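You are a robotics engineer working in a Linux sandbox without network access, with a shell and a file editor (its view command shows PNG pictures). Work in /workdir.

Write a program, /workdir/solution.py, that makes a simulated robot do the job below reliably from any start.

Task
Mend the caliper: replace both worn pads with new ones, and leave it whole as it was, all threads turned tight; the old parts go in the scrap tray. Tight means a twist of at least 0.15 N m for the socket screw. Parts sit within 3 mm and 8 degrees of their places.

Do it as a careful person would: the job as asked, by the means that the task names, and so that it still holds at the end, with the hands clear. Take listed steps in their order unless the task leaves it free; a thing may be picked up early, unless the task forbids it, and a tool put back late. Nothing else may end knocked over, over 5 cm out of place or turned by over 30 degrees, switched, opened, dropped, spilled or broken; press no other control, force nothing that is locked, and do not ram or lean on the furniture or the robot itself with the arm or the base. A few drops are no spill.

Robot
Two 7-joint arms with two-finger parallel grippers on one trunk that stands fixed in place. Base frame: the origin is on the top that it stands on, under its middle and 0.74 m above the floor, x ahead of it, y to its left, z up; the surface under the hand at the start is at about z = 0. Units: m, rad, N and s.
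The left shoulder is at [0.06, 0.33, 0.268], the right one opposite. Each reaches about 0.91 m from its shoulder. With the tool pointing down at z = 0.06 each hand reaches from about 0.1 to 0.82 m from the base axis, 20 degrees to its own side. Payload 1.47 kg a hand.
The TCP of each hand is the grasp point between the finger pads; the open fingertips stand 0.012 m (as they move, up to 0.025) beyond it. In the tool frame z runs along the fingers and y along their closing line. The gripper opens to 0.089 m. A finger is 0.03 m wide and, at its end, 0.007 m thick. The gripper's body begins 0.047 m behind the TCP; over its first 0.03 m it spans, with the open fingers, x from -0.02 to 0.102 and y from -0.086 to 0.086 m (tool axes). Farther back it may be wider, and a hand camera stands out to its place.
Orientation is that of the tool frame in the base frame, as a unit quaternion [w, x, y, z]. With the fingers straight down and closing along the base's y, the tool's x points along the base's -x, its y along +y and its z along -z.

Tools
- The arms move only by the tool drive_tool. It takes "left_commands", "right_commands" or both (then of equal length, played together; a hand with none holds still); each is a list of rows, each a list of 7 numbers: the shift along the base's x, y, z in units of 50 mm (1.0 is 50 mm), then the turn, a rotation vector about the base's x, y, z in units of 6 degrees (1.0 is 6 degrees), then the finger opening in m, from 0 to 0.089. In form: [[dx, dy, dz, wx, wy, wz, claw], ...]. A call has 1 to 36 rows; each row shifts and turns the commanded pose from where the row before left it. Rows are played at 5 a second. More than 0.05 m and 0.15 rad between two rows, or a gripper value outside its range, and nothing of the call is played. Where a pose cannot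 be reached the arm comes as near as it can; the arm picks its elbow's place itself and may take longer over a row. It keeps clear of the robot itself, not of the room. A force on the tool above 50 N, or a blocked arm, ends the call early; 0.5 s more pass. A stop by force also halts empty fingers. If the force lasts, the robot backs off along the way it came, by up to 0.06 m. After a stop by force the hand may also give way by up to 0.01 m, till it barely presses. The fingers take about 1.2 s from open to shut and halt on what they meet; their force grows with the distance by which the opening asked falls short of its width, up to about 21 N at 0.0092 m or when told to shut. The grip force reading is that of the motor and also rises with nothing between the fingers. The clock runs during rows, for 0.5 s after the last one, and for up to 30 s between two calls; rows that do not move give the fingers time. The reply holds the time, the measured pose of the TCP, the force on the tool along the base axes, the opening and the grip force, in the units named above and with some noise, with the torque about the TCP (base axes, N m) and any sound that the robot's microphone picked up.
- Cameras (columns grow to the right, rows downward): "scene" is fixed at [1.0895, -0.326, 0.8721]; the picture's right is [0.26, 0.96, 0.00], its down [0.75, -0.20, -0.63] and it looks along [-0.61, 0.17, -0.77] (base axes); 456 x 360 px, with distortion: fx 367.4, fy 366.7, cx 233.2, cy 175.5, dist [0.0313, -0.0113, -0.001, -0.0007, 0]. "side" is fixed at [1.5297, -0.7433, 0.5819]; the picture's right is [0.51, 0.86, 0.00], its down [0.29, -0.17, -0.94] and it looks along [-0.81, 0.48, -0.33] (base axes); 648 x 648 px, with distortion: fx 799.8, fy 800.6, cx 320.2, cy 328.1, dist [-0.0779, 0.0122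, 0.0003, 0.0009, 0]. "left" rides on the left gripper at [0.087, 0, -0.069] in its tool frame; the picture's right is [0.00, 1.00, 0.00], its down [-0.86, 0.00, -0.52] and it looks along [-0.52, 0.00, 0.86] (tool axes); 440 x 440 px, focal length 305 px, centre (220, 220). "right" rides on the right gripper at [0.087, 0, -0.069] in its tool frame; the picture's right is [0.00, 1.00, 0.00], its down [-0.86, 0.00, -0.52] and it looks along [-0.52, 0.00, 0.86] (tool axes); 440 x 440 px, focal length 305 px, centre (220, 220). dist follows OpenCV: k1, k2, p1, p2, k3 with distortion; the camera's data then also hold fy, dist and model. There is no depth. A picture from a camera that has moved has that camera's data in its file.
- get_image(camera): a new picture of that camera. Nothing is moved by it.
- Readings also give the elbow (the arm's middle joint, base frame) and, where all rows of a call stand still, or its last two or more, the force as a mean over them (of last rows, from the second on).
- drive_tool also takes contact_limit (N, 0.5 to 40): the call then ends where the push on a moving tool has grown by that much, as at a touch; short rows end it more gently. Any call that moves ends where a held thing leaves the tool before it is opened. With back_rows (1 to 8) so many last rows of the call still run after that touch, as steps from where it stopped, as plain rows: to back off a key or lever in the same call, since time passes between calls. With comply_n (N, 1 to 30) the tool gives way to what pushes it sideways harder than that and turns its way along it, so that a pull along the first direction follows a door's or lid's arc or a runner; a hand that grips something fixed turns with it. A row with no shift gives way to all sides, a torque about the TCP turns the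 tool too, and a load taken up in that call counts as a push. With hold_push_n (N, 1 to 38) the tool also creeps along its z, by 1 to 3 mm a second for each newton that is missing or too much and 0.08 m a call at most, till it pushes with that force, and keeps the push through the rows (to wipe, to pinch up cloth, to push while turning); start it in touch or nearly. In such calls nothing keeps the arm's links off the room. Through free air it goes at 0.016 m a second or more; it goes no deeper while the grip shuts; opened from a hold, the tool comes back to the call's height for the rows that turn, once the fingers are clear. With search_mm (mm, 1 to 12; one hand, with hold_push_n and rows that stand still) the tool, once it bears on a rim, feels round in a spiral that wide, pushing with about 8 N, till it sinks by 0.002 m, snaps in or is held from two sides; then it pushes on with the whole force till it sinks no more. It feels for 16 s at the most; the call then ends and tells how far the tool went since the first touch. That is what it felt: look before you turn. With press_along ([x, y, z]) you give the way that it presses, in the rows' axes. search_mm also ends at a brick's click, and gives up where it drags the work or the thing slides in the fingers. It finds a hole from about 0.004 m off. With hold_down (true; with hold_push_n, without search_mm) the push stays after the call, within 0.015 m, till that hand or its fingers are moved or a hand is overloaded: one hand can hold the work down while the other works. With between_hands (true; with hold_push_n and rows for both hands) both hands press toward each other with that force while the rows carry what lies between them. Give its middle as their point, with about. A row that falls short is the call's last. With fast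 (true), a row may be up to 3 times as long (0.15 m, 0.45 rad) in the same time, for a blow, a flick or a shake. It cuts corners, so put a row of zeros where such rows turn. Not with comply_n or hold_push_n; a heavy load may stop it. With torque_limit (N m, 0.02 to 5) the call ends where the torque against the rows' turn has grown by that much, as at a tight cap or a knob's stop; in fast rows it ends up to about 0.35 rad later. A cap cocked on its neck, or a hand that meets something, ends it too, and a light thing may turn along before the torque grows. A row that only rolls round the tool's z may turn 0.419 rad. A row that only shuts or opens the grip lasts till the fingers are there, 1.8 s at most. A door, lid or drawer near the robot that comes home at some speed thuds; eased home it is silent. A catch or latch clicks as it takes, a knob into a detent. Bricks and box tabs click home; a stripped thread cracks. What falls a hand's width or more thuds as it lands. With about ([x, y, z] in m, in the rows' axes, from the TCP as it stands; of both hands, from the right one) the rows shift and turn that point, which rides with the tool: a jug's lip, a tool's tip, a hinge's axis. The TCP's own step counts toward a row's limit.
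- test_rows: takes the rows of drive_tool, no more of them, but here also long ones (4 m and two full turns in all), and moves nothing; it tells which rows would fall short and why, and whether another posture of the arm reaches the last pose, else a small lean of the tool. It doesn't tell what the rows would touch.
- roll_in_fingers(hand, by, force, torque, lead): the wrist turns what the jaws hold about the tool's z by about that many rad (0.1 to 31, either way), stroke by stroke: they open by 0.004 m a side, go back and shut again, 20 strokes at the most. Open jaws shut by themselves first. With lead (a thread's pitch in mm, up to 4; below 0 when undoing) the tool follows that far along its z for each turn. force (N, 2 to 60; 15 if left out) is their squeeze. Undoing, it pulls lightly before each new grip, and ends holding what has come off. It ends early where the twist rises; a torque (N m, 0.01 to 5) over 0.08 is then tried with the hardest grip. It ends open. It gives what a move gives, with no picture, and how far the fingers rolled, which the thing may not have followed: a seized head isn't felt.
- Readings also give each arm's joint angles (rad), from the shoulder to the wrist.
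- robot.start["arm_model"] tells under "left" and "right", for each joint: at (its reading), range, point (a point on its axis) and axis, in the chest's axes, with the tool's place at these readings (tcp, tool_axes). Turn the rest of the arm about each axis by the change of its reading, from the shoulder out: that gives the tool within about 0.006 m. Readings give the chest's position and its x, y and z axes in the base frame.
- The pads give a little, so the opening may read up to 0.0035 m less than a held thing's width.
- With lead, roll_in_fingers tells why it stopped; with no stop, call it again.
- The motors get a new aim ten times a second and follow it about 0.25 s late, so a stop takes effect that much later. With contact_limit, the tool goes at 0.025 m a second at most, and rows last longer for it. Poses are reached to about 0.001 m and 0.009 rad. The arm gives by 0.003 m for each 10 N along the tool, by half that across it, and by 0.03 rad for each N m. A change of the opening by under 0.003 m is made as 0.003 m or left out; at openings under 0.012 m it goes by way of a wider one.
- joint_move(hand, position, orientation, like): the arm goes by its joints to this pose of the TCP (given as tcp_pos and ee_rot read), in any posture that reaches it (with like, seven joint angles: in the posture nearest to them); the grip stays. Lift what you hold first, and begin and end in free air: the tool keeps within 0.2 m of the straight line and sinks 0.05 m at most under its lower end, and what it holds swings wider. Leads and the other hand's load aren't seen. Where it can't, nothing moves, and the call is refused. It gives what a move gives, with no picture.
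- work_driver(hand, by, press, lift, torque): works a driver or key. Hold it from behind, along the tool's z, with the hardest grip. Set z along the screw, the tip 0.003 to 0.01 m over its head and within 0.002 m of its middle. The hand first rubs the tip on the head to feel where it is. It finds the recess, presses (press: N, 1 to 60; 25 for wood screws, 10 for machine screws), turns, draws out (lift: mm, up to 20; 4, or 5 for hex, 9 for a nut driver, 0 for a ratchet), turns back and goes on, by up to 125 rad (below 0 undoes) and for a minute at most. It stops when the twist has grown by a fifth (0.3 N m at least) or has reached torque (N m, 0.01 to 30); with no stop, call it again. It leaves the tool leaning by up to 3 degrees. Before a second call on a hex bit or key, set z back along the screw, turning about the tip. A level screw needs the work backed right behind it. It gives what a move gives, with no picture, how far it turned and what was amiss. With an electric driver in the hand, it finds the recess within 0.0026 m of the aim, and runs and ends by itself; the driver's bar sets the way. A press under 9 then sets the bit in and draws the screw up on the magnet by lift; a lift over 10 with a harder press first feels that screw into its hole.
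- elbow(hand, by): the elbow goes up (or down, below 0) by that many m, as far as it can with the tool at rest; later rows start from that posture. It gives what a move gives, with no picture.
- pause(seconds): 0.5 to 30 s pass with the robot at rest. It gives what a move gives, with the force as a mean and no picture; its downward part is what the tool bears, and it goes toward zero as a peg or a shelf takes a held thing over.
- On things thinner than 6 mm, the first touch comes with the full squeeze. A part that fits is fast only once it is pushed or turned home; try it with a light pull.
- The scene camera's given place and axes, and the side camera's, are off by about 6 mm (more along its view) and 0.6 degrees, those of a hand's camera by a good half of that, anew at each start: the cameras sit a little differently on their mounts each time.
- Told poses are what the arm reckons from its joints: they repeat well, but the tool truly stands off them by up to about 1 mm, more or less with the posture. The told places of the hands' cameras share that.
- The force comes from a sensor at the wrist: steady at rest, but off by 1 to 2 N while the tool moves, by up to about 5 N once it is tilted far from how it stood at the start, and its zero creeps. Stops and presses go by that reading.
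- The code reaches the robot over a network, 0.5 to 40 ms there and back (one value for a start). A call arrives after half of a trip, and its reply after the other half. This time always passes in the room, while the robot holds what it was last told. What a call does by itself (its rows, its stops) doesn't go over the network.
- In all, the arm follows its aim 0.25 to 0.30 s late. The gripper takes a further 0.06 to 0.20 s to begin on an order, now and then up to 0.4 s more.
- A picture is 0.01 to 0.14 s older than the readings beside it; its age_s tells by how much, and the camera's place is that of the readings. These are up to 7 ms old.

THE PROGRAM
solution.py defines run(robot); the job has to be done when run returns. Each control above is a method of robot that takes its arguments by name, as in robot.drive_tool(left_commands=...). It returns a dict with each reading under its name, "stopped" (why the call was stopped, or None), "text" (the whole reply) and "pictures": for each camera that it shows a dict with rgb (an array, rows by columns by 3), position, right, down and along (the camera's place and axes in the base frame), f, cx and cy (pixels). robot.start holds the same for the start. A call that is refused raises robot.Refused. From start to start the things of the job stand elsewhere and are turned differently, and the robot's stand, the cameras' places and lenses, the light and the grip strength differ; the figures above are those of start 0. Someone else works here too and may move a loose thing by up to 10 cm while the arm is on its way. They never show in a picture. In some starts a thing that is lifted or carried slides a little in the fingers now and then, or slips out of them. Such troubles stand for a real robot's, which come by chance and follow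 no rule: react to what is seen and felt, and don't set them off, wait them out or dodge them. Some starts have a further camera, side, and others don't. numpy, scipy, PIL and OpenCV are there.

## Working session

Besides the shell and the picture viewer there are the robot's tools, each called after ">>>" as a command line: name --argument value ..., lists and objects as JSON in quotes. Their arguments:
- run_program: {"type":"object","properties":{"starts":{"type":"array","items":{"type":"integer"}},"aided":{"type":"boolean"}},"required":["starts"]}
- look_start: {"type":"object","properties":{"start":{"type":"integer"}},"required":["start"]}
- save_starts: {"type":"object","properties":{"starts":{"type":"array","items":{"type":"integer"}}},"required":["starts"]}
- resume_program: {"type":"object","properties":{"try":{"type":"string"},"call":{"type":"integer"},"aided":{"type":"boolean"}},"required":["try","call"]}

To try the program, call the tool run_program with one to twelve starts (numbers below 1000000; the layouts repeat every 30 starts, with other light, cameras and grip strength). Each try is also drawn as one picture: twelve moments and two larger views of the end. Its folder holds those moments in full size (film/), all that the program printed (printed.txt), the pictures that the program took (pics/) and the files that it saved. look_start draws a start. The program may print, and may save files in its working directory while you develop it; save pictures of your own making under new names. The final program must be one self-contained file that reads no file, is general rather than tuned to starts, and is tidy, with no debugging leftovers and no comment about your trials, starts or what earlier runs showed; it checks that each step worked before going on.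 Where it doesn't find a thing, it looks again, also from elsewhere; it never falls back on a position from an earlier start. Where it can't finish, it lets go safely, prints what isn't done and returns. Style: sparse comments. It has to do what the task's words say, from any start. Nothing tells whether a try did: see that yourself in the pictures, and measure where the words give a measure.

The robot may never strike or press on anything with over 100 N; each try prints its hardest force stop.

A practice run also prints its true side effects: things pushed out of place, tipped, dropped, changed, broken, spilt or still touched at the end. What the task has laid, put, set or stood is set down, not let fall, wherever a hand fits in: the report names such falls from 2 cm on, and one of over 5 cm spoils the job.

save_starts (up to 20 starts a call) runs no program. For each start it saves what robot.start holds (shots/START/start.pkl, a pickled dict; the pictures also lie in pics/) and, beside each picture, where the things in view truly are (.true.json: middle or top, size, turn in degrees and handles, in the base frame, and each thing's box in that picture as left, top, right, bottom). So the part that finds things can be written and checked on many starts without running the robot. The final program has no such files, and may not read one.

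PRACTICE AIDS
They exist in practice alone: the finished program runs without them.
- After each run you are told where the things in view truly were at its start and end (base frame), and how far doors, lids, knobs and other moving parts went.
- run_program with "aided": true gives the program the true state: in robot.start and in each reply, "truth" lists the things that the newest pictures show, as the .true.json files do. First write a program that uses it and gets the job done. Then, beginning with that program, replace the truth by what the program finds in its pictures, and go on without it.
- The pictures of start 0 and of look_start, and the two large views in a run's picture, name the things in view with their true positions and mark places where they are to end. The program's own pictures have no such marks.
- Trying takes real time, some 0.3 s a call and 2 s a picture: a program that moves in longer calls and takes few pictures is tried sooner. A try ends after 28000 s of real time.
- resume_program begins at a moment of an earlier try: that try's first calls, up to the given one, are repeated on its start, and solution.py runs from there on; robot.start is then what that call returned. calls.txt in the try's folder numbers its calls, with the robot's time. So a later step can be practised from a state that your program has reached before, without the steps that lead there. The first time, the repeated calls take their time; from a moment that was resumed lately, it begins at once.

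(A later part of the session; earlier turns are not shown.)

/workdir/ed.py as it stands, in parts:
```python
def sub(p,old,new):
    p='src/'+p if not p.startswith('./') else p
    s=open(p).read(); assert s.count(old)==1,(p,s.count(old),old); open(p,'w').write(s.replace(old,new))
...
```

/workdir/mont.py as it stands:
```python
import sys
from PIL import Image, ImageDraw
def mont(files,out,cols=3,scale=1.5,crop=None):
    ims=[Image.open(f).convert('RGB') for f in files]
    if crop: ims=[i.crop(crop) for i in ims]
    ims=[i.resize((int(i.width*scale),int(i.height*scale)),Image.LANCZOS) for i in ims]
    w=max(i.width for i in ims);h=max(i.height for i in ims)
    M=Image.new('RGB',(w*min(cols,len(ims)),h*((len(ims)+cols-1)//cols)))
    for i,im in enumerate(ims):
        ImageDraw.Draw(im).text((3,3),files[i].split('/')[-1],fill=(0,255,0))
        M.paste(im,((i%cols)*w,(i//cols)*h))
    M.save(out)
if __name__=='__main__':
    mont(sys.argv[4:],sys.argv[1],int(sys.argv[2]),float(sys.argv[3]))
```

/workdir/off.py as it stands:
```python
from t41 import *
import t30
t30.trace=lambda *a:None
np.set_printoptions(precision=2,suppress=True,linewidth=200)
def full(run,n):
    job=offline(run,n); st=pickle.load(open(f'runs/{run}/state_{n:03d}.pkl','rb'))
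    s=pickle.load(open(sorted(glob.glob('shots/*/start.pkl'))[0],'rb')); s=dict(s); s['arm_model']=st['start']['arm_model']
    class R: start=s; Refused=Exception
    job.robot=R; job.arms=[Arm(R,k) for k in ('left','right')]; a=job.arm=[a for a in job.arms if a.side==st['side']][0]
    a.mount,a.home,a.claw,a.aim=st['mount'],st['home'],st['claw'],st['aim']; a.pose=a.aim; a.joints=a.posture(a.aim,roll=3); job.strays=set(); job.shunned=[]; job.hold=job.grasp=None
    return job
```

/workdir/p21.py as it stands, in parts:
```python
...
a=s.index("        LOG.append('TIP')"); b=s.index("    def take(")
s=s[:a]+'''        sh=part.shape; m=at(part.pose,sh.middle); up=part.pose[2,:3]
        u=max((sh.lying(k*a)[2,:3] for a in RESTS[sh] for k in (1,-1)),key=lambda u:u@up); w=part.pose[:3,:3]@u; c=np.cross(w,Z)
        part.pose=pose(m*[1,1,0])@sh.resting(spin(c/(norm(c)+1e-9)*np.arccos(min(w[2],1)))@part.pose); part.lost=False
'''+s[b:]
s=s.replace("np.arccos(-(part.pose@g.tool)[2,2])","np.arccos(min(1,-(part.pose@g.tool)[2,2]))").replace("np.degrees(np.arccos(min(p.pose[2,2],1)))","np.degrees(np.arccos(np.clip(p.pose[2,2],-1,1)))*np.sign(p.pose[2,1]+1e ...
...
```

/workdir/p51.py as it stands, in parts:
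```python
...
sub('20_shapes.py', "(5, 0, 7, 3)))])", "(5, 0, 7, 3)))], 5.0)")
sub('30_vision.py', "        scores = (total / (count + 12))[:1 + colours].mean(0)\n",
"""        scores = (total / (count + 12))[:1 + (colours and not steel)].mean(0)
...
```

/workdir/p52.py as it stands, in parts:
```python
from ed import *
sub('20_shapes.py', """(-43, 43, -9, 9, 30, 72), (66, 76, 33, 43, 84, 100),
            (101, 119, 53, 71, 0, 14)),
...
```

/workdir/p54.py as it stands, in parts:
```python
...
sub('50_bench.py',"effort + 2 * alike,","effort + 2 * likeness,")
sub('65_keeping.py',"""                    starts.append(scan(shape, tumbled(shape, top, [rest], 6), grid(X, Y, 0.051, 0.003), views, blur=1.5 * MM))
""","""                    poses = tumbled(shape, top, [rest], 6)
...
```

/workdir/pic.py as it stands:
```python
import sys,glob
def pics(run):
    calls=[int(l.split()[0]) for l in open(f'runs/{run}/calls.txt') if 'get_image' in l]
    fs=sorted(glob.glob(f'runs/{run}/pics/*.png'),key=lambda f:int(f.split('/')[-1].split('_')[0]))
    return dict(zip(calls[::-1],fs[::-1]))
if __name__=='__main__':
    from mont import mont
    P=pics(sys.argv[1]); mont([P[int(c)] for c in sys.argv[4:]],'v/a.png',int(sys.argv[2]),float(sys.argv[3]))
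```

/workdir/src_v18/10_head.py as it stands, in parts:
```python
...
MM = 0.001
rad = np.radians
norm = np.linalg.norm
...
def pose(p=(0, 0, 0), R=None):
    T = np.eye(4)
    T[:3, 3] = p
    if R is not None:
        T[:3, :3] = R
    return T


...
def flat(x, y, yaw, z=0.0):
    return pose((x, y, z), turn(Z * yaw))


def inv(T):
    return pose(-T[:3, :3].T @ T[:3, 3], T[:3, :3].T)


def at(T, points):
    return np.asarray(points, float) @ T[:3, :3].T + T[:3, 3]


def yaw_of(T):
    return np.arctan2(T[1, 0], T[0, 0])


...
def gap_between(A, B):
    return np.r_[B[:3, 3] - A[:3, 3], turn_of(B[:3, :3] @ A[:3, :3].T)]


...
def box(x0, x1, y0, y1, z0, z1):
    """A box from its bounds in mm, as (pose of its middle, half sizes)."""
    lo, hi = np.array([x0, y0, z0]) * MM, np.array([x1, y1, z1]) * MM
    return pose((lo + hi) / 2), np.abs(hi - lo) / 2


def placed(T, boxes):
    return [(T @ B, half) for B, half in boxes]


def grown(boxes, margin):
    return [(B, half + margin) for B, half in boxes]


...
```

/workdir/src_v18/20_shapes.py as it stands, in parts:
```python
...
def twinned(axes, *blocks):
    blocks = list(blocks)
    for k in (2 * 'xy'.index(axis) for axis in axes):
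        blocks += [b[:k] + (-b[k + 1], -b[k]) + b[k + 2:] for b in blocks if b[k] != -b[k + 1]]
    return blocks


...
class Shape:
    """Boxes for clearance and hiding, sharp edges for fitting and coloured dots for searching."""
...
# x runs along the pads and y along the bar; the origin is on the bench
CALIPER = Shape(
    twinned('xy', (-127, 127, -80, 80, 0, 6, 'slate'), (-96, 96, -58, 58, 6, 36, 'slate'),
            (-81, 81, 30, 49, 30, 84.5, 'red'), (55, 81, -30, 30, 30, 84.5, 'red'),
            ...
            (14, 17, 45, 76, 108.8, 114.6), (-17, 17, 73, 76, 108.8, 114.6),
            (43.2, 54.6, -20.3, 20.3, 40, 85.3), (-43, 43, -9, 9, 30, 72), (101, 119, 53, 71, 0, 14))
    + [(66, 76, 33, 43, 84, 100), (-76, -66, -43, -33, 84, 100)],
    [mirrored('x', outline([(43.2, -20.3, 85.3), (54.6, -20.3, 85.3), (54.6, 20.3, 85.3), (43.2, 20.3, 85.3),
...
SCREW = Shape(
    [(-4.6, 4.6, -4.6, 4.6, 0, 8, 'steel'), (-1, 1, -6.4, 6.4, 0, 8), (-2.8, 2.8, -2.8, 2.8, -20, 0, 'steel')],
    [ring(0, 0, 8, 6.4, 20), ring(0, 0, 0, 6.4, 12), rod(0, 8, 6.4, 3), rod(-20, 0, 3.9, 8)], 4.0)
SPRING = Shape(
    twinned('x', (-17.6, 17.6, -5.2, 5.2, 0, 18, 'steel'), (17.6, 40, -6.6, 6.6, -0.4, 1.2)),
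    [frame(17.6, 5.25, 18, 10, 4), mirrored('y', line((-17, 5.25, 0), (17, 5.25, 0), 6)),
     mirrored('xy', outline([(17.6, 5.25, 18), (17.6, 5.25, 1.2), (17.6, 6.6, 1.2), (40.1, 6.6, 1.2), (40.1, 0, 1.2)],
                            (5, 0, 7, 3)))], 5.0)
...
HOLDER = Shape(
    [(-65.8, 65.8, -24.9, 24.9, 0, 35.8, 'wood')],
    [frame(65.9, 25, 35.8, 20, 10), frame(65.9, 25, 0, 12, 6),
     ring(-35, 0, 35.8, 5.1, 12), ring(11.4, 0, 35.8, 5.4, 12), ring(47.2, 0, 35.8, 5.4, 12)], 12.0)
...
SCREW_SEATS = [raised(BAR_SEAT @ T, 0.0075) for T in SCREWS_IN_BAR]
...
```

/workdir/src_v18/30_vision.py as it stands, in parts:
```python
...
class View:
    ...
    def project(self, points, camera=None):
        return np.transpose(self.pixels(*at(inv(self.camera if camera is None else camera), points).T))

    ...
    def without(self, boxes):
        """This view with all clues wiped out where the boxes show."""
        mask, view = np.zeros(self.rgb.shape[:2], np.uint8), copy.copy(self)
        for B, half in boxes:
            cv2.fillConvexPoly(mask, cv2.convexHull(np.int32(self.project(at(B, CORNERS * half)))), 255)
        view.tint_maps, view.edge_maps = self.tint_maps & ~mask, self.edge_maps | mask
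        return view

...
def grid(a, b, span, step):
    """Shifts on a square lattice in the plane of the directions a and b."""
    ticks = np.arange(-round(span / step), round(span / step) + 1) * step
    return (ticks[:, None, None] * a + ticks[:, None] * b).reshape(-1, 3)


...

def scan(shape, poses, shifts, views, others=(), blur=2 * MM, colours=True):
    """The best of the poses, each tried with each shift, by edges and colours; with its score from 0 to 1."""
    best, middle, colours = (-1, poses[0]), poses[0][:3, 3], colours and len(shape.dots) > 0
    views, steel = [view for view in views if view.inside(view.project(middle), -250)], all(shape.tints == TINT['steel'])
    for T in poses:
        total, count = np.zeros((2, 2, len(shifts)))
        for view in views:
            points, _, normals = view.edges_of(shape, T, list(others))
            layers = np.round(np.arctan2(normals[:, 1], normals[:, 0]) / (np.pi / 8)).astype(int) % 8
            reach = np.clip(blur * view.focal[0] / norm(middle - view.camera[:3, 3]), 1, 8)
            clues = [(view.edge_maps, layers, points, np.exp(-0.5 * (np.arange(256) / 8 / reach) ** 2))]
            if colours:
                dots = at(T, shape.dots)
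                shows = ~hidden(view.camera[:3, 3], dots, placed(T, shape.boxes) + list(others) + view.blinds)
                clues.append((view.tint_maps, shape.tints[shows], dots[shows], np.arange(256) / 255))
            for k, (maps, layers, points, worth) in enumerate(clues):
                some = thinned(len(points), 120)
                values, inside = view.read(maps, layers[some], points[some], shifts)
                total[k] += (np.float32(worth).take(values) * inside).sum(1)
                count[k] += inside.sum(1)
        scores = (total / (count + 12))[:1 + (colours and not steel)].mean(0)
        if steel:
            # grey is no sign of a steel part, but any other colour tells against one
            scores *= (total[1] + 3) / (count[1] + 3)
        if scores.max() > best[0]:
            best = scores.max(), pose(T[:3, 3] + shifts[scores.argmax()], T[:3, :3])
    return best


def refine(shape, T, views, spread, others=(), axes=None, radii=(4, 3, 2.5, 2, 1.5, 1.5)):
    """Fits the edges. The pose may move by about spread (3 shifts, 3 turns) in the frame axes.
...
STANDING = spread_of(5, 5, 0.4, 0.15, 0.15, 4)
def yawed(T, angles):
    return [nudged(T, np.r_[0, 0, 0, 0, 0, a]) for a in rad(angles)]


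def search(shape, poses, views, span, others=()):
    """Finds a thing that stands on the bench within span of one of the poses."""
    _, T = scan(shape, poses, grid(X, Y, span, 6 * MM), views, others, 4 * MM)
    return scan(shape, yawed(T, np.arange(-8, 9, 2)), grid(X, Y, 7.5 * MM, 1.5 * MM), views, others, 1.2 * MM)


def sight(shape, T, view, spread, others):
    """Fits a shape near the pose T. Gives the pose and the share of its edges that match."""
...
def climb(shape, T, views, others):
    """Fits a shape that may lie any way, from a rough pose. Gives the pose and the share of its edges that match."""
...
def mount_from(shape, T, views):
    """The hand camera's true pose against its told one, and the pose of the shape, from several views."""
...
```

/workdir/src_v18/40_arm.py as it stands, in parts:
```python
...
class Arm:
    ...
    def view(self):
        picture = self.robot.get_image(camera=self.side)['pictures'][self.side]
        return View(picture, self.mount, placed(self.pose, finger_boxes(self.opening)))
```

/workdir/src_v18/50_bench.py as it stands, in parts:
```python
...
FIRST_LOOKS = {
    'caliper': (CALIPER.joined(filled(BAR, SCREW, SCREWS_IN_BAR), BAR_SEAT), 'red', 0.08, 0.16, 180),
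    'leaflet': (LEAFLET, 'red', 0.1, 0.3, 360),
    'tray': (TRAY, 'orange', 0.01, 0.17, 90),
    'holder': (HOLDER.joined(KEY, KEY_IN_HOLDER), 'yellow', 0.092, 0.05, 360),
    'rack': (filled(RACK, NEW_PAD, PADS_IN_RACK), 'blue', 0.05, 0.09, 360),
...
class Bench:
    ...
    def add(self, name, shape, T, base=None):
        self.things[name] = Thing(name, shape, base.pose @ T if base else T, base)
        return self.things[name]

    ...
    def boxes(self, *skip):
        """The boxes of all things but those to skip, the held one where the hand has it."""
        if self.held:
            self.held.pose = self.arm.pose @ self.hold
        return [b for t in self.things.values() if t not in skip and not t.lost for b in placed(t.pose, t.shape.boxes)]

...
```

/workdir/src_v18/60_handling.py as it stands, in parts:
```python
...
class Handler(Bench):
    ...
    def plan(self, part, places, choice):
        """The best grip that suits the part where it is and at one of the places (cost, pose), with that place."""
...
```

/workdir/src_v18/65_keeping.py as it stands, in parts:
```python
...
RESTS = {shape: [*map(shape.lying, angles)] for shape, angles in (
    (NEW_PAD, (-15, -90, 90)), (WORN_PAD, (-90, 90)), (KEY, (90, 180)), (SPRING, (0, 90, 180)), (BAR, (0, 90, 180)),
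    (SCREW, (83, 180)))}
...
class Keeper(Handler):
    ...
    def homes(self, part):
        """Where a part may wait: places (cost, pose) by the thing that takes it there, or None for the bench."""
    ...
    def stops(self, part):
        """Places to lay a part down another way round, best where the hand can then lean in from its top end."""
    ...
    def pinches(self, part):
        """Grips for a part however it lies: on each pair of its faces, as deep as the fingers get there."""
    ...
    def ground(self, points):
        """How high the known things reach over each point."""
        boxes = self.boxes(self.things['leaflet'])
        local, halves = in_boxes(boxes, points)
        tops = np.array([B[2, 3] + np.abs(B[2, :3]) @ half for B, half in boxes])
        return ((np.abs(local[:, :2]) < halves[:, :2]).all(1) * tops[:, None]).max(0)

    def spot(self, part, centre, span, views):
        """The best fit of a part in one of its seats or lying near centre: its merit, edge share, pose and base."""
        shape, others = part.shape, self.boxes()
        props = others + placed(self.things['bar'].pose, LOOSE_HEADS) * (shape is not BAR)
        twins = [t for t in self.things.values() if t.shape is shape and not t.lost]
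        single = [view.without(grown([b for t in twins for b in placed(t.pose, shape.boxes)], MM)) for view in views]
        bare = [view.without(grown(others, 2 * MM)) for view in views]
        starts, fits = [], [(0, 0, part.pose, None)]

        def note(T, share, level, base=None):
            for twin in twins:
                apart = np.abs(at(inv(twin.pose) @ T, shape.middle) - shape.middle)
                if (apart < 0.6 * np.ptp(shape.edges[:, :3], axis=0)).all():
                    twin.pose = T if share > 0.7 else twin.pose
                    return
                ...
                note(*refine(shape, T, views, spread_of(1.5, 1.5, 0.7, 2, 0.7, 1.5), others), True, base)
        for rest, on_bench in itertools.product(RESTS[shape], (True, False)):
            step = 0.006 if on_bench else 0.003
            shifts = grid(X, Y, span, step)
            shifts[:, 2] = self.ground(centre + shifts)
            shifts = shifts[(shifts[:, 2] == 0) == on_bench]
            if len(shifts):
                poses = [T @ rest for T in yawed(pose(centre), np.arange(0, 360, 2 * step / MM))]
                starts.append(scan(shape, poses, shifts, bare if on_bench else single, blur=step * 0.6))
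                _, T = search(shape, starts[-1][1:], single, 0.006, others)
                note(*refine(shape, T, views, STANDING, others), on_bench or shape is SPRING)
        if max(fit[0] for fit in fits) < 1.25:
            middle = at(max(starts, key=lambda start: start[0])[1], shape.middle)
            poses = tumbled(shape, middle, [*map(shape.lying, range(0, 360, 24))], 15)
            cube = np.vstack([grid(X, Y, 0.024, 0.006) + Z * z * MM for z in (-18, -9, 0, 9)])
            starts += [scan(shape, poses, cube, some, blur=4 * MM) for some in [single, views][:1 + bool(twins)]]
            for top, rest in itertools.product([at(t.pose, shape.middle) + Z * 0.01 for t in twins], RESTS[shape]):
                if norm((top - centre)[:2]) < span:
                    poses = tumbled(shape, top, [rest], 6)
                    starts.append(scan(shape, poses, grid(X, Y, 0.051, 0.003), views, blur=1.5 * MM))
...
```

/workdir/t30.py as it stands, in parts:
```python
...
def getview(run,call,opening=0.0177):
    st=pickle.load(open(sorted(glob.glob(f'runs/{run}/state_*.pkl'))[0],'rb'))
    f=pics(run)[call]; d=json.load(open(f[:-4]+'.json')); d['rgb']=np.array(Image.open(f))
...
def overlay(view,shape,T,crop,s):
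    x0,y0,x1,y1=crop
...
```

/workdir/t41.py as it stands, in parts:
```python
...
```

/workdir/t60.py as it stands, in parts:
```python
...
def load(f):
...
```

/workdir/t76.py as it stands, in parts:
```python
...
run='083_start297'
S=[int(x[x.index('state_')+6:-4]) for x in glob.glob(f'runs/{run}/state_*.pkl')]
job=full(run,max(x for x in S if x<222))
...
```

View /workdir/v/a.png

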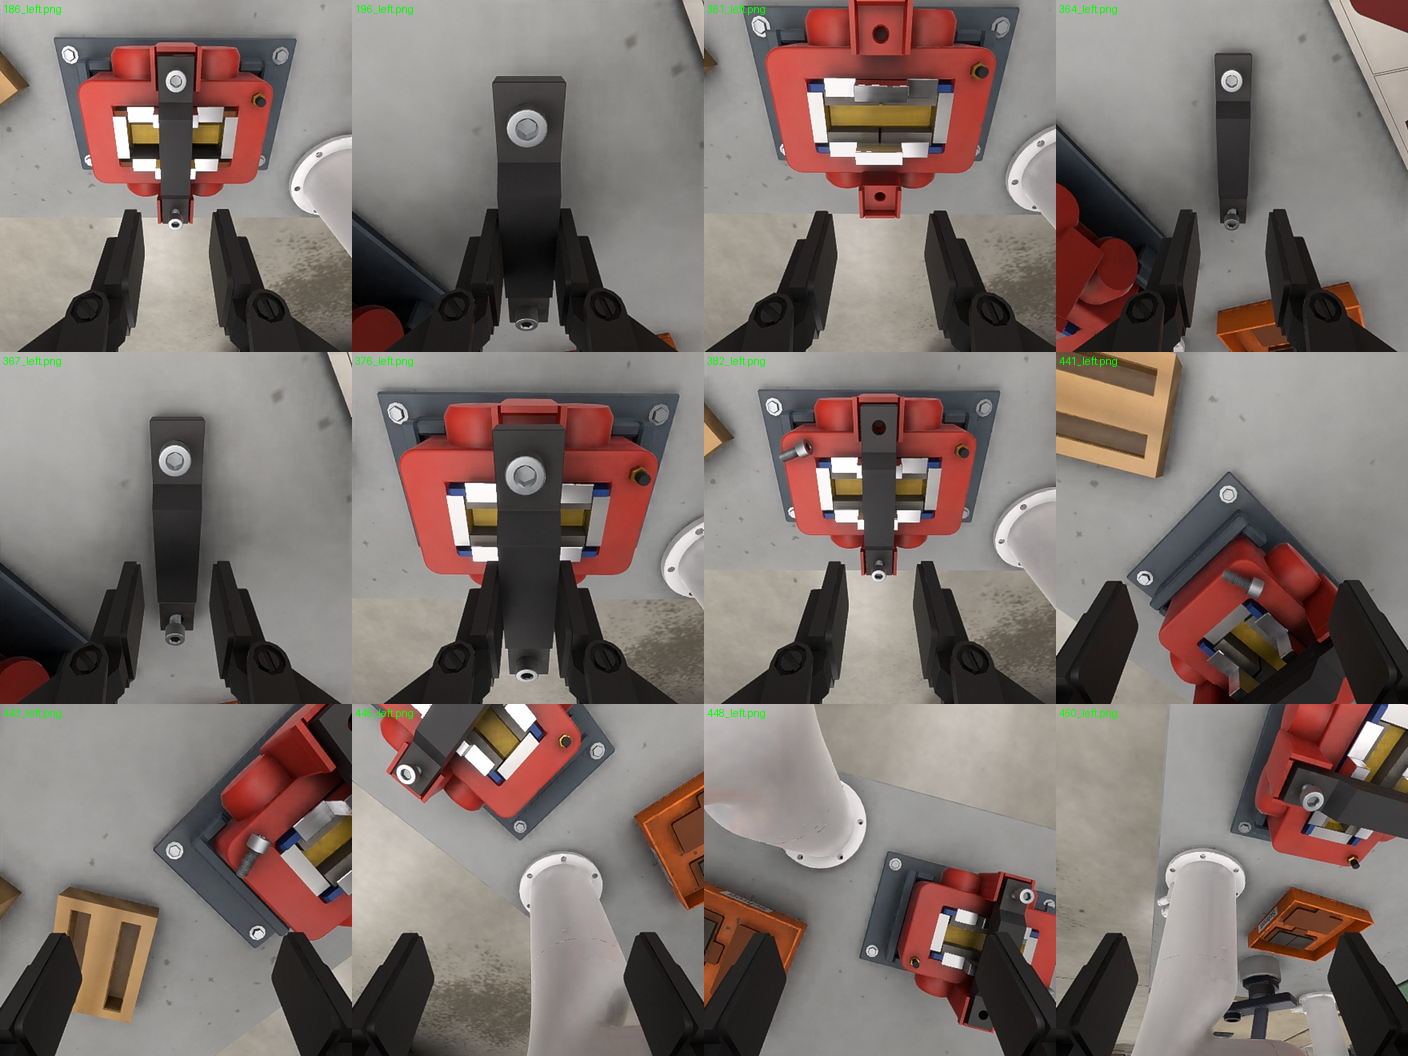

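```bash
cd /workdir && cat > t77.py <<'EOF'
from off import *
import os
run='084_start313'
if not glob.glob(f'runs/{run}/state_*.pkl'):
    S=sorted(int(x[x.index('state_')+6:-4]) for x in glob.glob('runs/083_start291/state_*.pkl'))
    st=pickle.load(open(f'runs/083_start291/state_{S[-1]:03d}.pkl','rb'))
    st['mount']=np.eye(4); pickle.dump(st,open(f'runs/{run}/state_340.pkl','wb'))
    cs=sorted(pics(run)); P=pics(run)
    views=[getview(run,c,0.089)[0] for c in cs if P[c].split('/')[-1][:3] in ('014','016','018','021')]
    m,T=mount_from(FIRST_LOOKS['caliper'][0],flat(0.283,0.424,rad(45)),views); print(gap_between(np.eye(4),m)*1000,T[:3,3],np.degrees(yaw_of(T)))
    st['mount']=m
    old=dict((n,X) for n,s,X,b in st['things']); print(np.degrees(yaw_of(old['caliper'])))
    new={'caliper':T,'rack':flat(0.484,0.573,rad(-105)),'tray':flat(0.156,0.123,rad(-143))}
    st['things']=[(n,s,new[n] if n in new else new[b]@inv(old[b])@X if b in new else X,b) for n,s,X,b in st['things']]
    pickle.dump(st,open(f'runs/{run}/state_340.pkl','wb'))
job=full(run,340); job.decoys=[]; job.falls={}
t30.trace=print
part=job.add('screw 1',SCREW,SCREW_SEATS[0],job.things['caliper']); print(part.pose[:3,3]); part.lost=True; part.base=None
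np.set_printoptions(precision=3)
for calls,c,span in (((388,390,392),part.pose[:3,3],0.15),((394,396,398),np.array([0.357,0.449,0]),0.084)):
    views=[getview(run,k,0.089)[0] for k in calls]
    g=job.spot(part,c*[1,1,0],span,views); print(g[:2],at(g[2],SCREW.middle),g[2][:3,2])
Image.fromarray(np.hstack([overlay(v,SCREW,g[2],(u-40,w-40,u+40,w+40),5) for v in views for u,w in [np.int32(v.project(at(g[2],SCREW.middle)))]])).save('v/a.png')
part.pose=g[2]; part.lost=False
ps=job.pinches(part); print(len(ps), sorted({(round(p.width,3),round(p.cost,1)) for p in ps})[:20])
gr,P=job.plan(part,sum(job.homes(part).values(),job.stops(part)),ps); print(gr,P)
EOF
python3 t77.py
```

```text
[-0.65 -1.01  6.02 -6.19 -0.98 -1.95] [0.28 0.42 0.  ] 45.04271912969684
44.94445718321817
[0.32 0.38 0.13]
spot screw 1 [(0.0, 0.0), (0.38, 0.19), (0.5, 0.28), (0.78, 0.58), (0.14, 0.08), (0.92, 0.71), (0.9, 0.67)]
(np.float64(0.9243649829442124), np.float64(0.7094594594594594)) [0.404 0.455 0.028] [-0. -0. -1.]
spot screw 1 [(0.0, 0.0), (0.05, 0.0), (0.52, 0.26), (0.95, 0.62), (0.17, 0.09), (0.97, 0.57), (0.91, 0.53)]
(np.float64(0.9748906712906034), np.float64(0.5686274509803921)) [0.405 0.458 0.028] [-0. -0. -1.]
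387 [(0.008, np.float64(3.0)), (0.008, np.float64(3.1)), (0.008, np.float64(3.2)), (0.008, np.float64(3.3)), (0.008, np.float64(3.4)), (0.008, np.float64(3.5)), (0.008, np.float64(3.6)), (0.008, np.float64(3.7)), (0.008, np.float64(3.8)), (0.008, np.float64(3.9)), (0.008, np.float64(4.0)), (0.008, np.float64(4.1)), (0.008, np.float64(4.2)), (0.008, np.float64(4.3)), (0.008, np.float64(4.4)), (0.008, np.float64(4.5)), (0.008, np.float64(4.6)), (0.008, np.float64(4.7)), (0.008, np.float64(4.8)), (0.008, np.float64(4.9))]
Grip(tool=array([[ 0.   , -1.   , -0.   , -0.   ],
       [ 1.   , -0.   ,  0.   , -0.   ],
       [-0.   , -0.   ,  1.   , -0.018],
       [ 0.   ,  0.   ,  0.   ,  1.   ]]), point=array([0.   , 0.   , 0.004]), width=0.013000000000000001, claw=0.022, cost=np.float64(0.75)) [[ 0.367  0.679 -0.636  0.319]
 [ 0.339 -0.734 -0.588  0.26 ]
 [-0.866  0.    -0.5    0.02 ]
 [ 0.     0.     0.     1.   ]]
```

View /workdir/v/a.png

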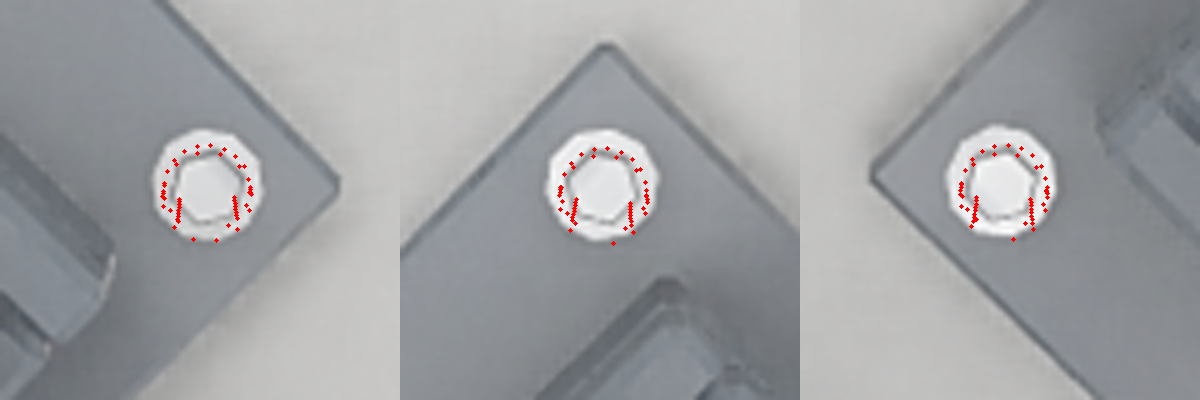

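```bash
cd /workdir && cat > t78.py <<'EOF'
from off import *
run='084_start313'
job=full(run,340); job.decoys=[]; job.falls={}
part=job.add('screw 1',SCREW,SCREW_SEATS[0],job.things['caliper']); part.lost=True; part.base=None
np.set_printoptions(precision=3)
others=job.boxes(); ims=[]
for calls,c,span in (((388,390,392),part.pose[:3,3],0.15),((394,396,398),np.array([0.404,0.455,0]),0.084)):
    views=[getview(run,k,0.089)[0] for k in calls]; c=c*[1,1,0]
    rest=RESTS[SCREW][0]
    for cen,sp in ((c,span),(np.array([0.357,0.449,0]),0.009)):
        shifts=grid(X,Y,sp,0.003); shifts[:,2]=job.ground(cen+shifts); shifts=shifts[shifts[:,2]>0]
        poses=[T@rest for T in yawed(pose(cen),np.arange(0,360,6))]
        s,T=scan(SCREW,poses,shifts,views,blur=0.0018)
        s0=scan(SCREW,[T],np.zeros((1,3)),views,blur=0.0018,colours=False)[0]
        _,T2=search(SCREW,[T],views,0.006,others); T3,sh=refine(SCREW,T2,views,STANDING,others)
        T4,sh4=climb(SCREW,T,views,others)
        print(round(s,2),round(s0,2),at(T,SCREW.middle),T[:3,2],round(sh,2),round(sh4,2),at(T4,SCREW.middle),T4[:3,2],scan(SCREW,[T4],np.zeros((1,3)),views,others,MM)[0])
        ims.append(np.hstack([overlay(v,SCREW,T4,(u-30,w-30,u+30,w+30),5) for v in views for u,w in [np.clip(np.int32(v.project(at(T4,SCREW.middle))),30,410)]]))
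Image.fromarray(np.vstack(ims)).save('v/a.png')
EOF
python3 t78.py
```

```text
0.46 0.51 [0.249 0.407 0.092] [-0.664 -0.738  0.122] 0.58 0.67 [0.245 0.407 0.086] [-0.734 -0.678  0.023] 0.42720876973684857
0.49 0.67 [0.357 0.449 0.089] [-0.307 -0.944  0.122] 0.84 0.84 [0.357 0.449 0.092] [-0.377 -0.919  0.119] 0.48956418395131474
0.59 0.63 [0.377 0.452 0.04 ] [ 0.664 -0.738  0.122] 0.61 0.53 [0.378 0.454 0.041] [ 0.7   -0.7   -0.142] 0.5729373618017269
0.56 0.71 [0.357 0.449 0.089] [-0.404 -0.907  0.122] 0.83 0.76 [0.357 0.449 0.091] [-0.411 -0.91   0.047] 0.6168709881826986
```

View /workdir/v/a.png

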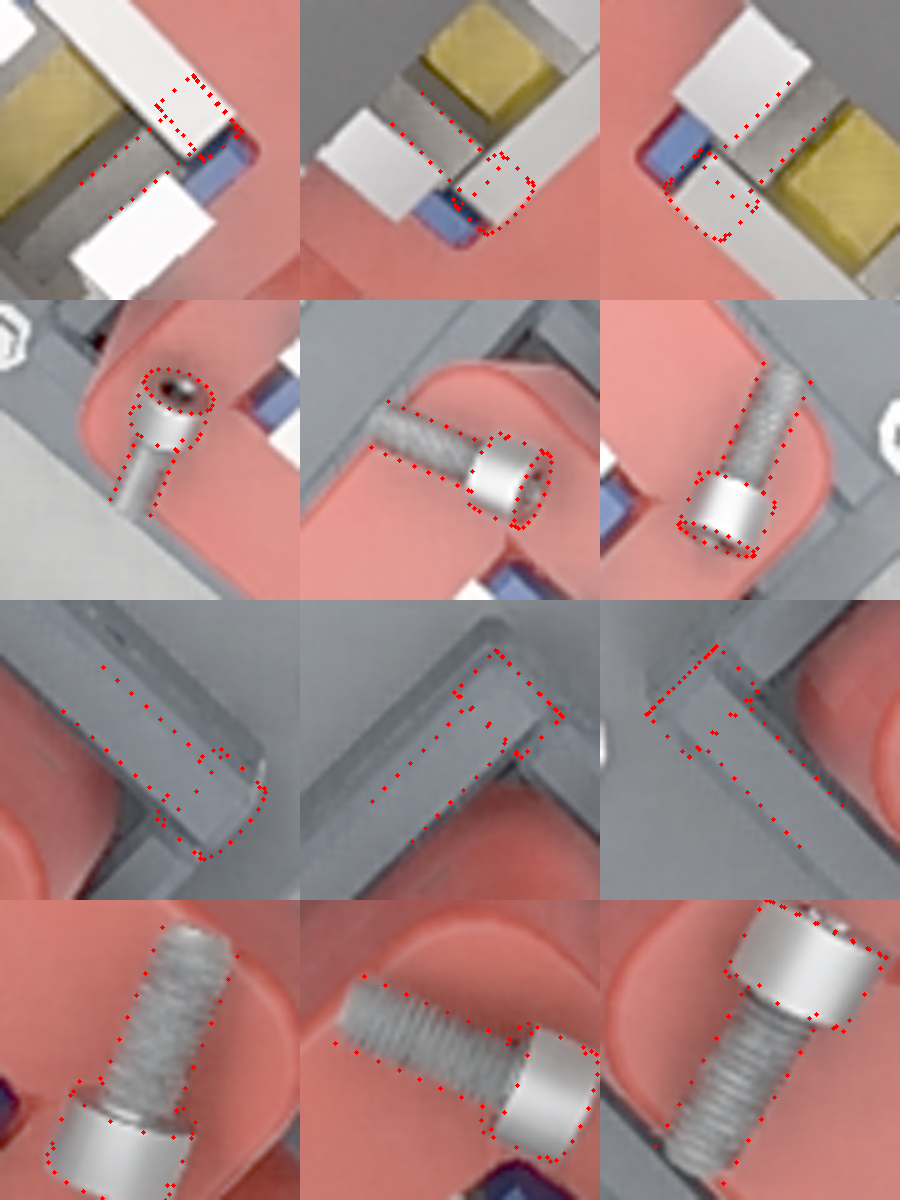

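```bash
cd /workdir && cat > p57.py <<'EOF'
from ed import *
sub('30_vision.py','''def scan(shape, poses, shifts, views, others=(), blur=2 * MM, colours=True):
    """The best of the poses, each tried with each shift, by edges and colours; with its score from 0 to 1."""
    best, middle, colours = (-1, poses[0]), poses[0][:3, 3], colours and len(shape.dots) > 0
''','''def matches(shape, poses, shifts, views, others=(), blur=2 * MM, colours=True):
    """Tries each pose with each shift, by edges and colours. Yields scores (0 to 1) and poses well apart, best first."""
    table, middle, colours = [], poses[0][:3, 3], colours and len(shape.dots) > 0
''')
sub('30_vision.py','''        if scores.max() > best[0]:
            best = scores.max(), pose(T[:3, 3] + shifts[scores.argmax()], T[:3, :3])
    return best
''','''        table.append(scores)
    scores, choices = np.max(table, 0), np.argmax(table, 0)
    while scores.max() >= 0:
        k = scores.argmax()
        yield scores[k], pose(shifts[k]) @ poses[choices[k]]
        scores[norm(shifts - shifts[k], axis=1) < 0.015] = -1


def scan(*args, **options):
    return next(matches(*args, **options))
''')
sub('65_keeping.py','''                starts.append(scan(shape, poses, shifts, bare if on_bench else single, blur=step * 0.6))
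                _, T = search(shape, starts[-1][1:], single, 0.006, others)
                note(*refine(shape, T, views, STANDING, others), on_bench or shape is SPRING)
''','''                found = matches(shape, poses, shifts, bare if on_bench else single, blur=step * 0.6)
                found = list(itertools.islice(found, 8 if shape in (SCREW, SPRING) else 2))
                starts.append(found[0])
                for _, start in found:
                    _, T = search(shape, [start], single, 0.006, others)
                    note(*refine(shape, T, views, STANDING, others), on_bench or shape is SPRING)
''')
sub('65_keeping.py','''        single = [view.without(grown([b for t in twins for b in placed(t.pose, shape.boxes)], MM)) for view in views]
''','''        doubles = [b for t in twins for b in placed(t.pose, shape.boxes)]
        doubles += placed(self.things['caliper'].pose, [box(*b) for b in BOLTS if shape is SCREW])
        single = [view.without(grown(doubles, MM)) for view in views]
''')
sub('20_shapes.py','''CALIPER = Shape(
''','''BOLTS = twinned('xy', (101, 119, 53, 71, 0, 14))
CALIPER = Shape(
''')
sub('20_shapes.py','''(-43, 43, -9, 9, 30, 72), (101, 119, 53, 71, 0, 14))
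    + [(66''','''(-43, 43, -9, 9, 30, 72))
    + BOLTS + [(66''')
EOF
python3 p57.py && python3 t77.py | cut -c1-600 | head -9; cat both.sh; ls -t *.txt *.out 2>/dev/null | head
```

```text
[0.32 0.38 0.13]
spot screw 1 [(0.0, 0.0), (0.38, 0.19), (0.5, 0.28), (0.27, 0.16), (0.5, 0.29), (0.37, 0.23), (0.18, 0.11), (0.26, 0.16), (0.22, 0.12), (0.2, 0.11), (0.78, 0.58), (1.18, 0.84), (0.61, 0.48), (1.02, 0.7), (0.58, 0.44), (0.74, 0.55), (0.64, 0.49), (0.14, 0.08), (0.22, 0.15), (0.25, 0.16), (0.32, 0.18), (0.28, 0.16), (0.12, 0.08), (0.32, 0.25), (0.7, 0.59), (0.68, 0.51), (0.52, 0.5), (0.25, 0.34), (0.41, 0.36), (0.31, 0.35), (0.9, 0.67), (0.88, 0.67), (0.93, 0.69)]
(np.float64(1.183894341842066), np.float64(0.8421052631578947)) [0.357 0.449 0.09 ] [-0.379 -0.917  0.122]
spot screw 1 [(0.0, 0.0), (0.05, 0.0), (0.52, 0.26), (0.59, 0.31), (0.37, 0.21), (0.44, 0.25), (0.37, 0.22), (0.34, 0.19), (0.39, 0.21), (0.37, 0.23), (0.95, 0.62), (0.82, 0.51), (1.33, 0.83), (0.75, 0.5), (0.6, 0.43), (0.76, 0.49), (0.17, 0.09), (0.21, 0.13), (0.21, 0.14), (0.5, 0.34), (0.73, 0.46), (0.7, 0.42), (0.5, 0.27), (0.68, 0.47), (0.48, 0.42), (0.4, 0.41), (0.6, 0.54), (0.56, 0.45), (0.53, 0.47), (0.91, 0.53)]
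(np.float64(1.332500356650978), np.float64(0.8275862068965517)) [0.357 0.448 0.089] [-0.377 -0.918  0.122]
315 [(0.008, np.float64(3.8)), (0.008, np.float64(3.9)), (0.008, np.float64(4.0)), (0.008, np.float64(4.1)), (0.008, np.float64(4.2)), (0.008, np.float64(4.3)), (0.008, np.float64(4.4)), (0.008, np.float64(4.5)), (0.008, np.float64(4.6)), (0.008, np.float64(4.7)), (0.008, np.float64(4.8)), (0.008, np.float64(4.9)), (0.013, np.float64(1.0)), (0.013, np.float64(1.1)), (0.013, np.float64(1.2)), (0.013, np.float64(1.3)), (0.013, np.float64(1.4)), (0.013, np.float64(1.5)), (0.013, np.float64(1.6)), (0.013, np.float64(1.7))]
Grip(tool=array([[-0.755, -0.   ,  0.656, -0.027],
       [ 0.   ,  1.   , -0.   ,  0.   ],
       [-0.656, -0.   , -0.755,  0.014],
#!/bin/bash
(python3 $1 0 "$2" > o1.txt 2>&1 & python3 $1 1 "$2" > o2.txt 2>&1; wait); cat o1.txt o2.txt | sort | sed 's/  */ /g' | cut -c1-150
o1.txt
o2.txt
m2.txt
m1.txt
```

View /workdir/runs/084_start314/film.png

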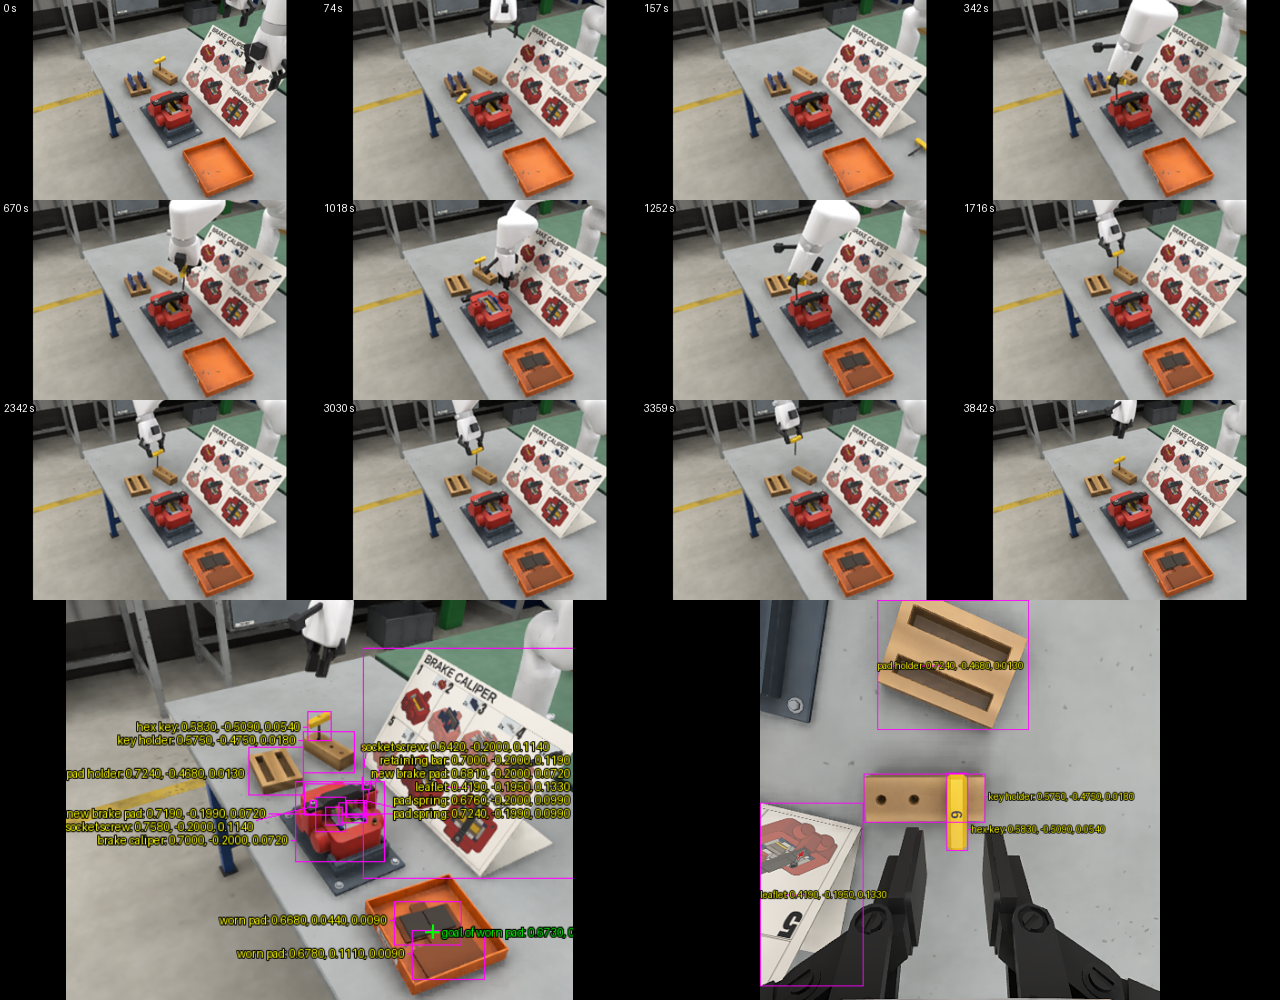

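```bash
cd /workdir && python3 -c "
from mont import mont
from pic import pics
P=pics('084_start314')
tm={int(l.split()[0]):float(l.split()[1]) for l in open('runs/084_start314/calls.txt')}
cs=sorted(P)
print(' '.join(f'{c}:{tm[c]:.0f}' for c in cs if 1350<tm[c]<1900))
print(' '.join(f'{c}:{tm[c]:.0f}' for c in cs if 3650<tm[c]))
sel=[min(cs,key=lambda c:abs(tm[c]-t)) for t in (1450,1520,1560,1600,1640,1716,2000,2342,3030,3359,3700)]+cs[-9:]
print(sel); mont([P[c] for c in sel],'v/a.png',5,0.65)"
```

```text
667:1356 676:1365 682:1371 688:1385 690:1388 697:1399 707:1420 713:1431 717:1435 721:1442 725:1459 727:1461 729:1466 732:1481 734:1484 739:1491 744:1500 752:1513 754:1516 756:1519 758:1529 760:1532 762:1535 765:1547 767:1550 772:1556 776:1567 785:1577 790:1584 795:1591 800:1598 809:1609 814:1616 819:1622 826:1631 833:1640 843:1652 849:1660 854:1667 861:1676 866:1683 871:1690 879:1700 887:1709 894:1718 903:1729 911:1746 922:1764 924:1767 926:1770 928:1780 930:1782 932:1786 935:1796 937:1799 942:1806 947:1817 953:1825 958:1831 967:1842 976:1853 985:1863 994:1874 1000:1882 1009:1892
2231:3730 2234:3736 2241:3745 2245:3753 2247:3756 2255:3769 2275:3814 2284:3832 2287:3838
[721, 756, 772, 800, 833, 894, 1094, 1331, 1821, 2053, 2231, 2231, 2234, 2241, 2245, 2247, 2255, 2275, 2284, 2287]
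```

View /workdir/v/a.png

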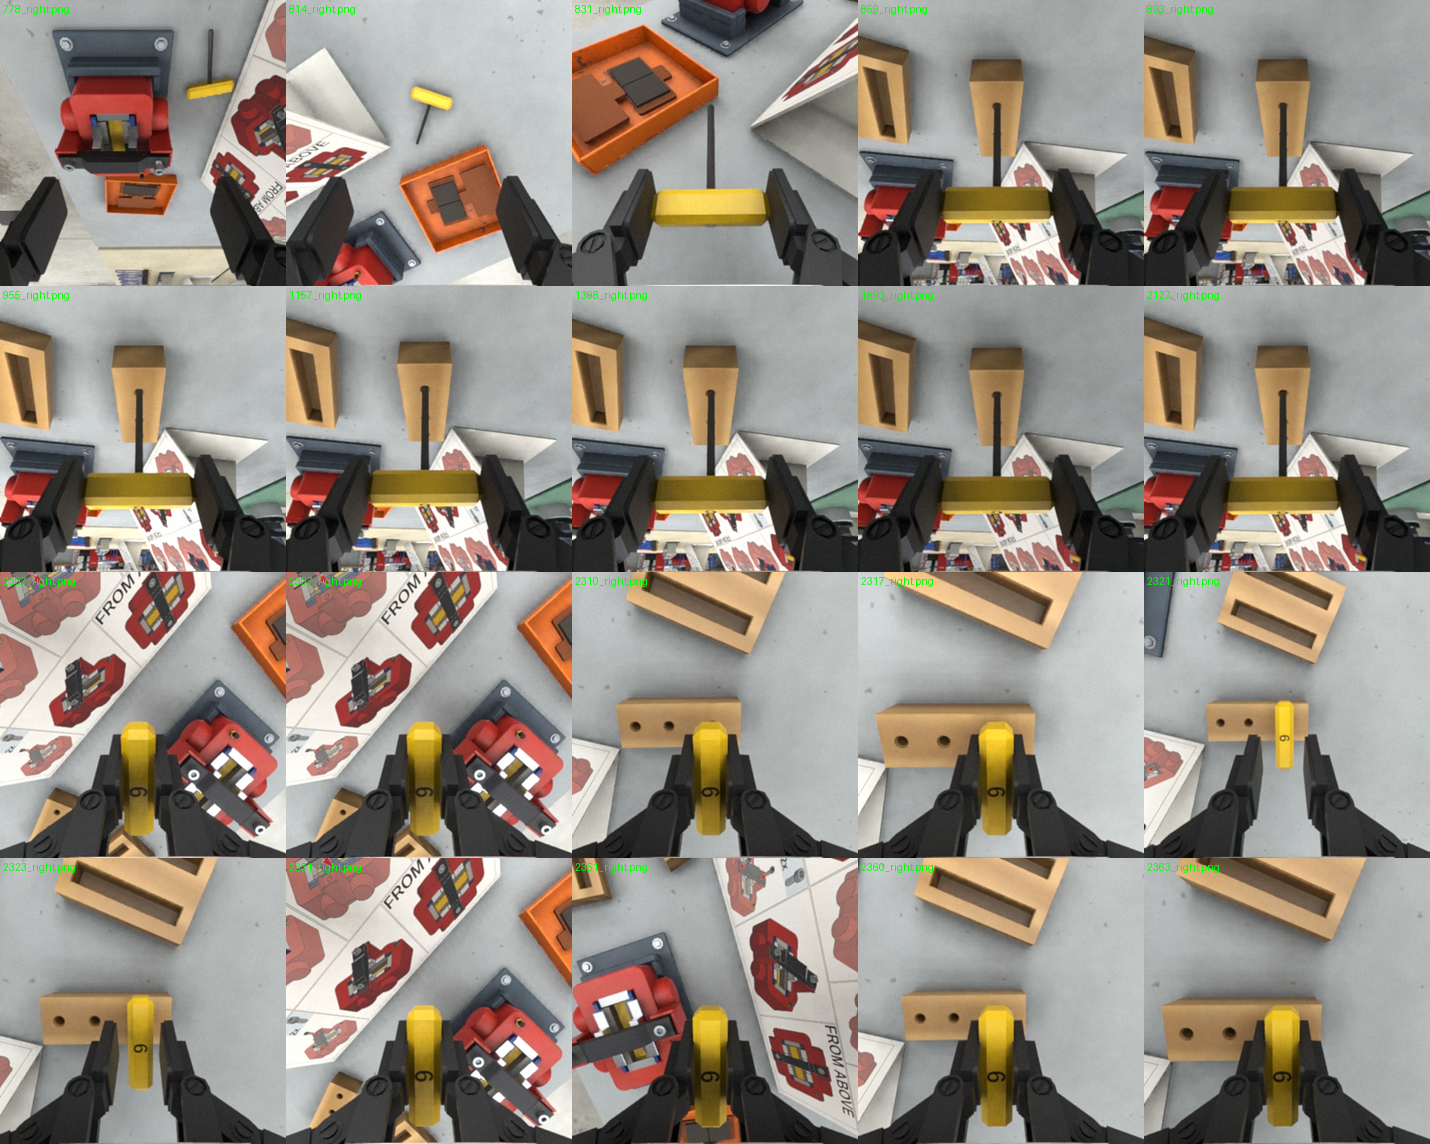

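```bash
cd /workdir && ls -d runs/0[78]*_start{254,284,224,194} 2>/dev/null; ls runs/084_start314/pics | grep png | head -16 | tr '\n' ' '; cat > t79.py <<'EOF'
from off import *
run='084_start314'
if not glob.glob(f'runs/{run}/state_*.pkl'):
    st=pickle.load(open(sorted(glob.glob('runs/083_start297/state_*.pkl'))[-1],'rb'))
    st['mount']=np.eye(4); pickle.dump(st,open(f'runs/{run}/state_340.pkl','wb'))
    cs=sorted(pics(run)); P=pics(run)
    cs=[c for c in cs if 'right' in P[c]][1:5]; print(cs)
    views=[getview(run,c,0.089)[0] for c in cs]
    m,T=mount_from(FIRST_LOOKS['caliper'][0],flat(0.7,-0.2,rad(90)),views); print(gap_between(np.eye(4),m)*1000,T[:3,3],np.degrees(yaw_of(T)))
    st['mount']=m
    pickle.dump(st,open(f'runs/{run}/state_340.pkl','wb'))
P=pics(run); tm={int(l.split()[0]):float(l.split()[1]) for l in open(f'runs/{run}/calls.txt')}
cs=[c for c in sorted(P) if 1550<tm[c]<3700]
print(len(cs))
last=None; out=[]
for c in cs:
    v,tool=getview(run,c,0.07)
    near=norm(tool[:2,3]-[0.58,-0.5])<0.08
    if near!=last: out.append(f'{c}:{tm[c]:.0f}:{"H" if near else "-"}')
    last=near
print(*out)
ims=[]
for c in cs[1:18]:
    v,tool=getview(run,c,0.07)
    H,sh=sight(HOLDER,flat(0.574,-0.474,rad(104.5)),v,STANDING,[])
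    print(c,np.round(tool[:3,3]*1000,1),np.round(np.degrees(np.arccos(-tool[2,2])),1),np.round(H[:2,3]*1000,1),round(sh,2))
    ims.append(overlay(v,None,None,(190,120,260,350),2))
Image.fromarray(np.vstack([np.hstack(ims[:8]),np.hstack(ims[8:16])])).save('v/a.png')
EOF
python3 t79.py
```

```text
runs/071_start224
runs/072_start224
runs/075_start254
runs/075_start284
runs/076_start254
000_left.png 000_right.png 000_scene.png 000_side.png 007_right.png 008_scene.png 009_side.png 011_right.png 014_right.png 016_right.png 018_right.png 021_right.png 023_right.png 026_right.png 030_right.png 032_right.png [10, 12, 14, 16]
[ 2.82  2.31 -3.42  0.44  3.31  5.77] [ 0.7 -0.2 -0. ] 89.85027540986754
236
772:1556:- 776:1567:H 911:1746:- 947:1817:H 1159:2093:- 1193:2164:H 1466:2520:- 1504:2596:H 1651:2786:- 1683:2856:H 1949:3200:- 1982:3271:H 2127:3459:- 2164:3539:H 2184:3576:-
776 [ 584.3 -538.3  151.3] 24.1 [ 570.7 -470.4] 0.76
785 [ 584.9 -540.4  154.2] 23.7 [ 570.6 -470.3] 0.77
790 [ 585.  -540.7  154.1] 23.7 [ 570.6 -470.5] 0.78
795 [ 585.8 -540.5  153.7] 23.2 [ 570.6 -470.3] 0.75
800 [ 585.2 -540.9  153.5] 24.0 [ 570.8 -470.4] 0.77
809 [ 585.7 -541.   153.9] 24.0 [ 570.5 -470. ] 0.76
814 [ 584.6 -540.7  153.4] 23.9 [ 570.6 -470.3] 0.79
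819 [ 585.1 -540.5  152.8] 23.9 [ 570.6 -470.5] 0.8
826 [ 584.5 -541.2  153.3] 23.6 [ 570.7 -470.2] 0.78
833 [ 585.6 -540.7  153.3] 23.9 [ 570.9 -470.5] 0.76
843 [ 585.7 -541.2  154.4] 24.1 [ 570.8 -470.5] 0.77
849 [ 584.8 -540.4  152.9] 23.8 [ 570.8 -470.4] 0.73
854 [ 584.7 -540.9  153.1] 23.8 [ 570.8 -470.5] 0.82
861 [ 584.9 -541.   152.6] 24.2 [ 570.8 -470.6] 0.78
866 [ 585.1 -540.2  153.5] 23.7 [ 570.8 -470.3] 0.8
871 [ 585.5 -540.6  153.5] 23.7 [ 570.8 -470.5] 0.8
879 [ 585.7 -540.5  153.7] 24.0 [ 570.9 -470.4] 0.78
```

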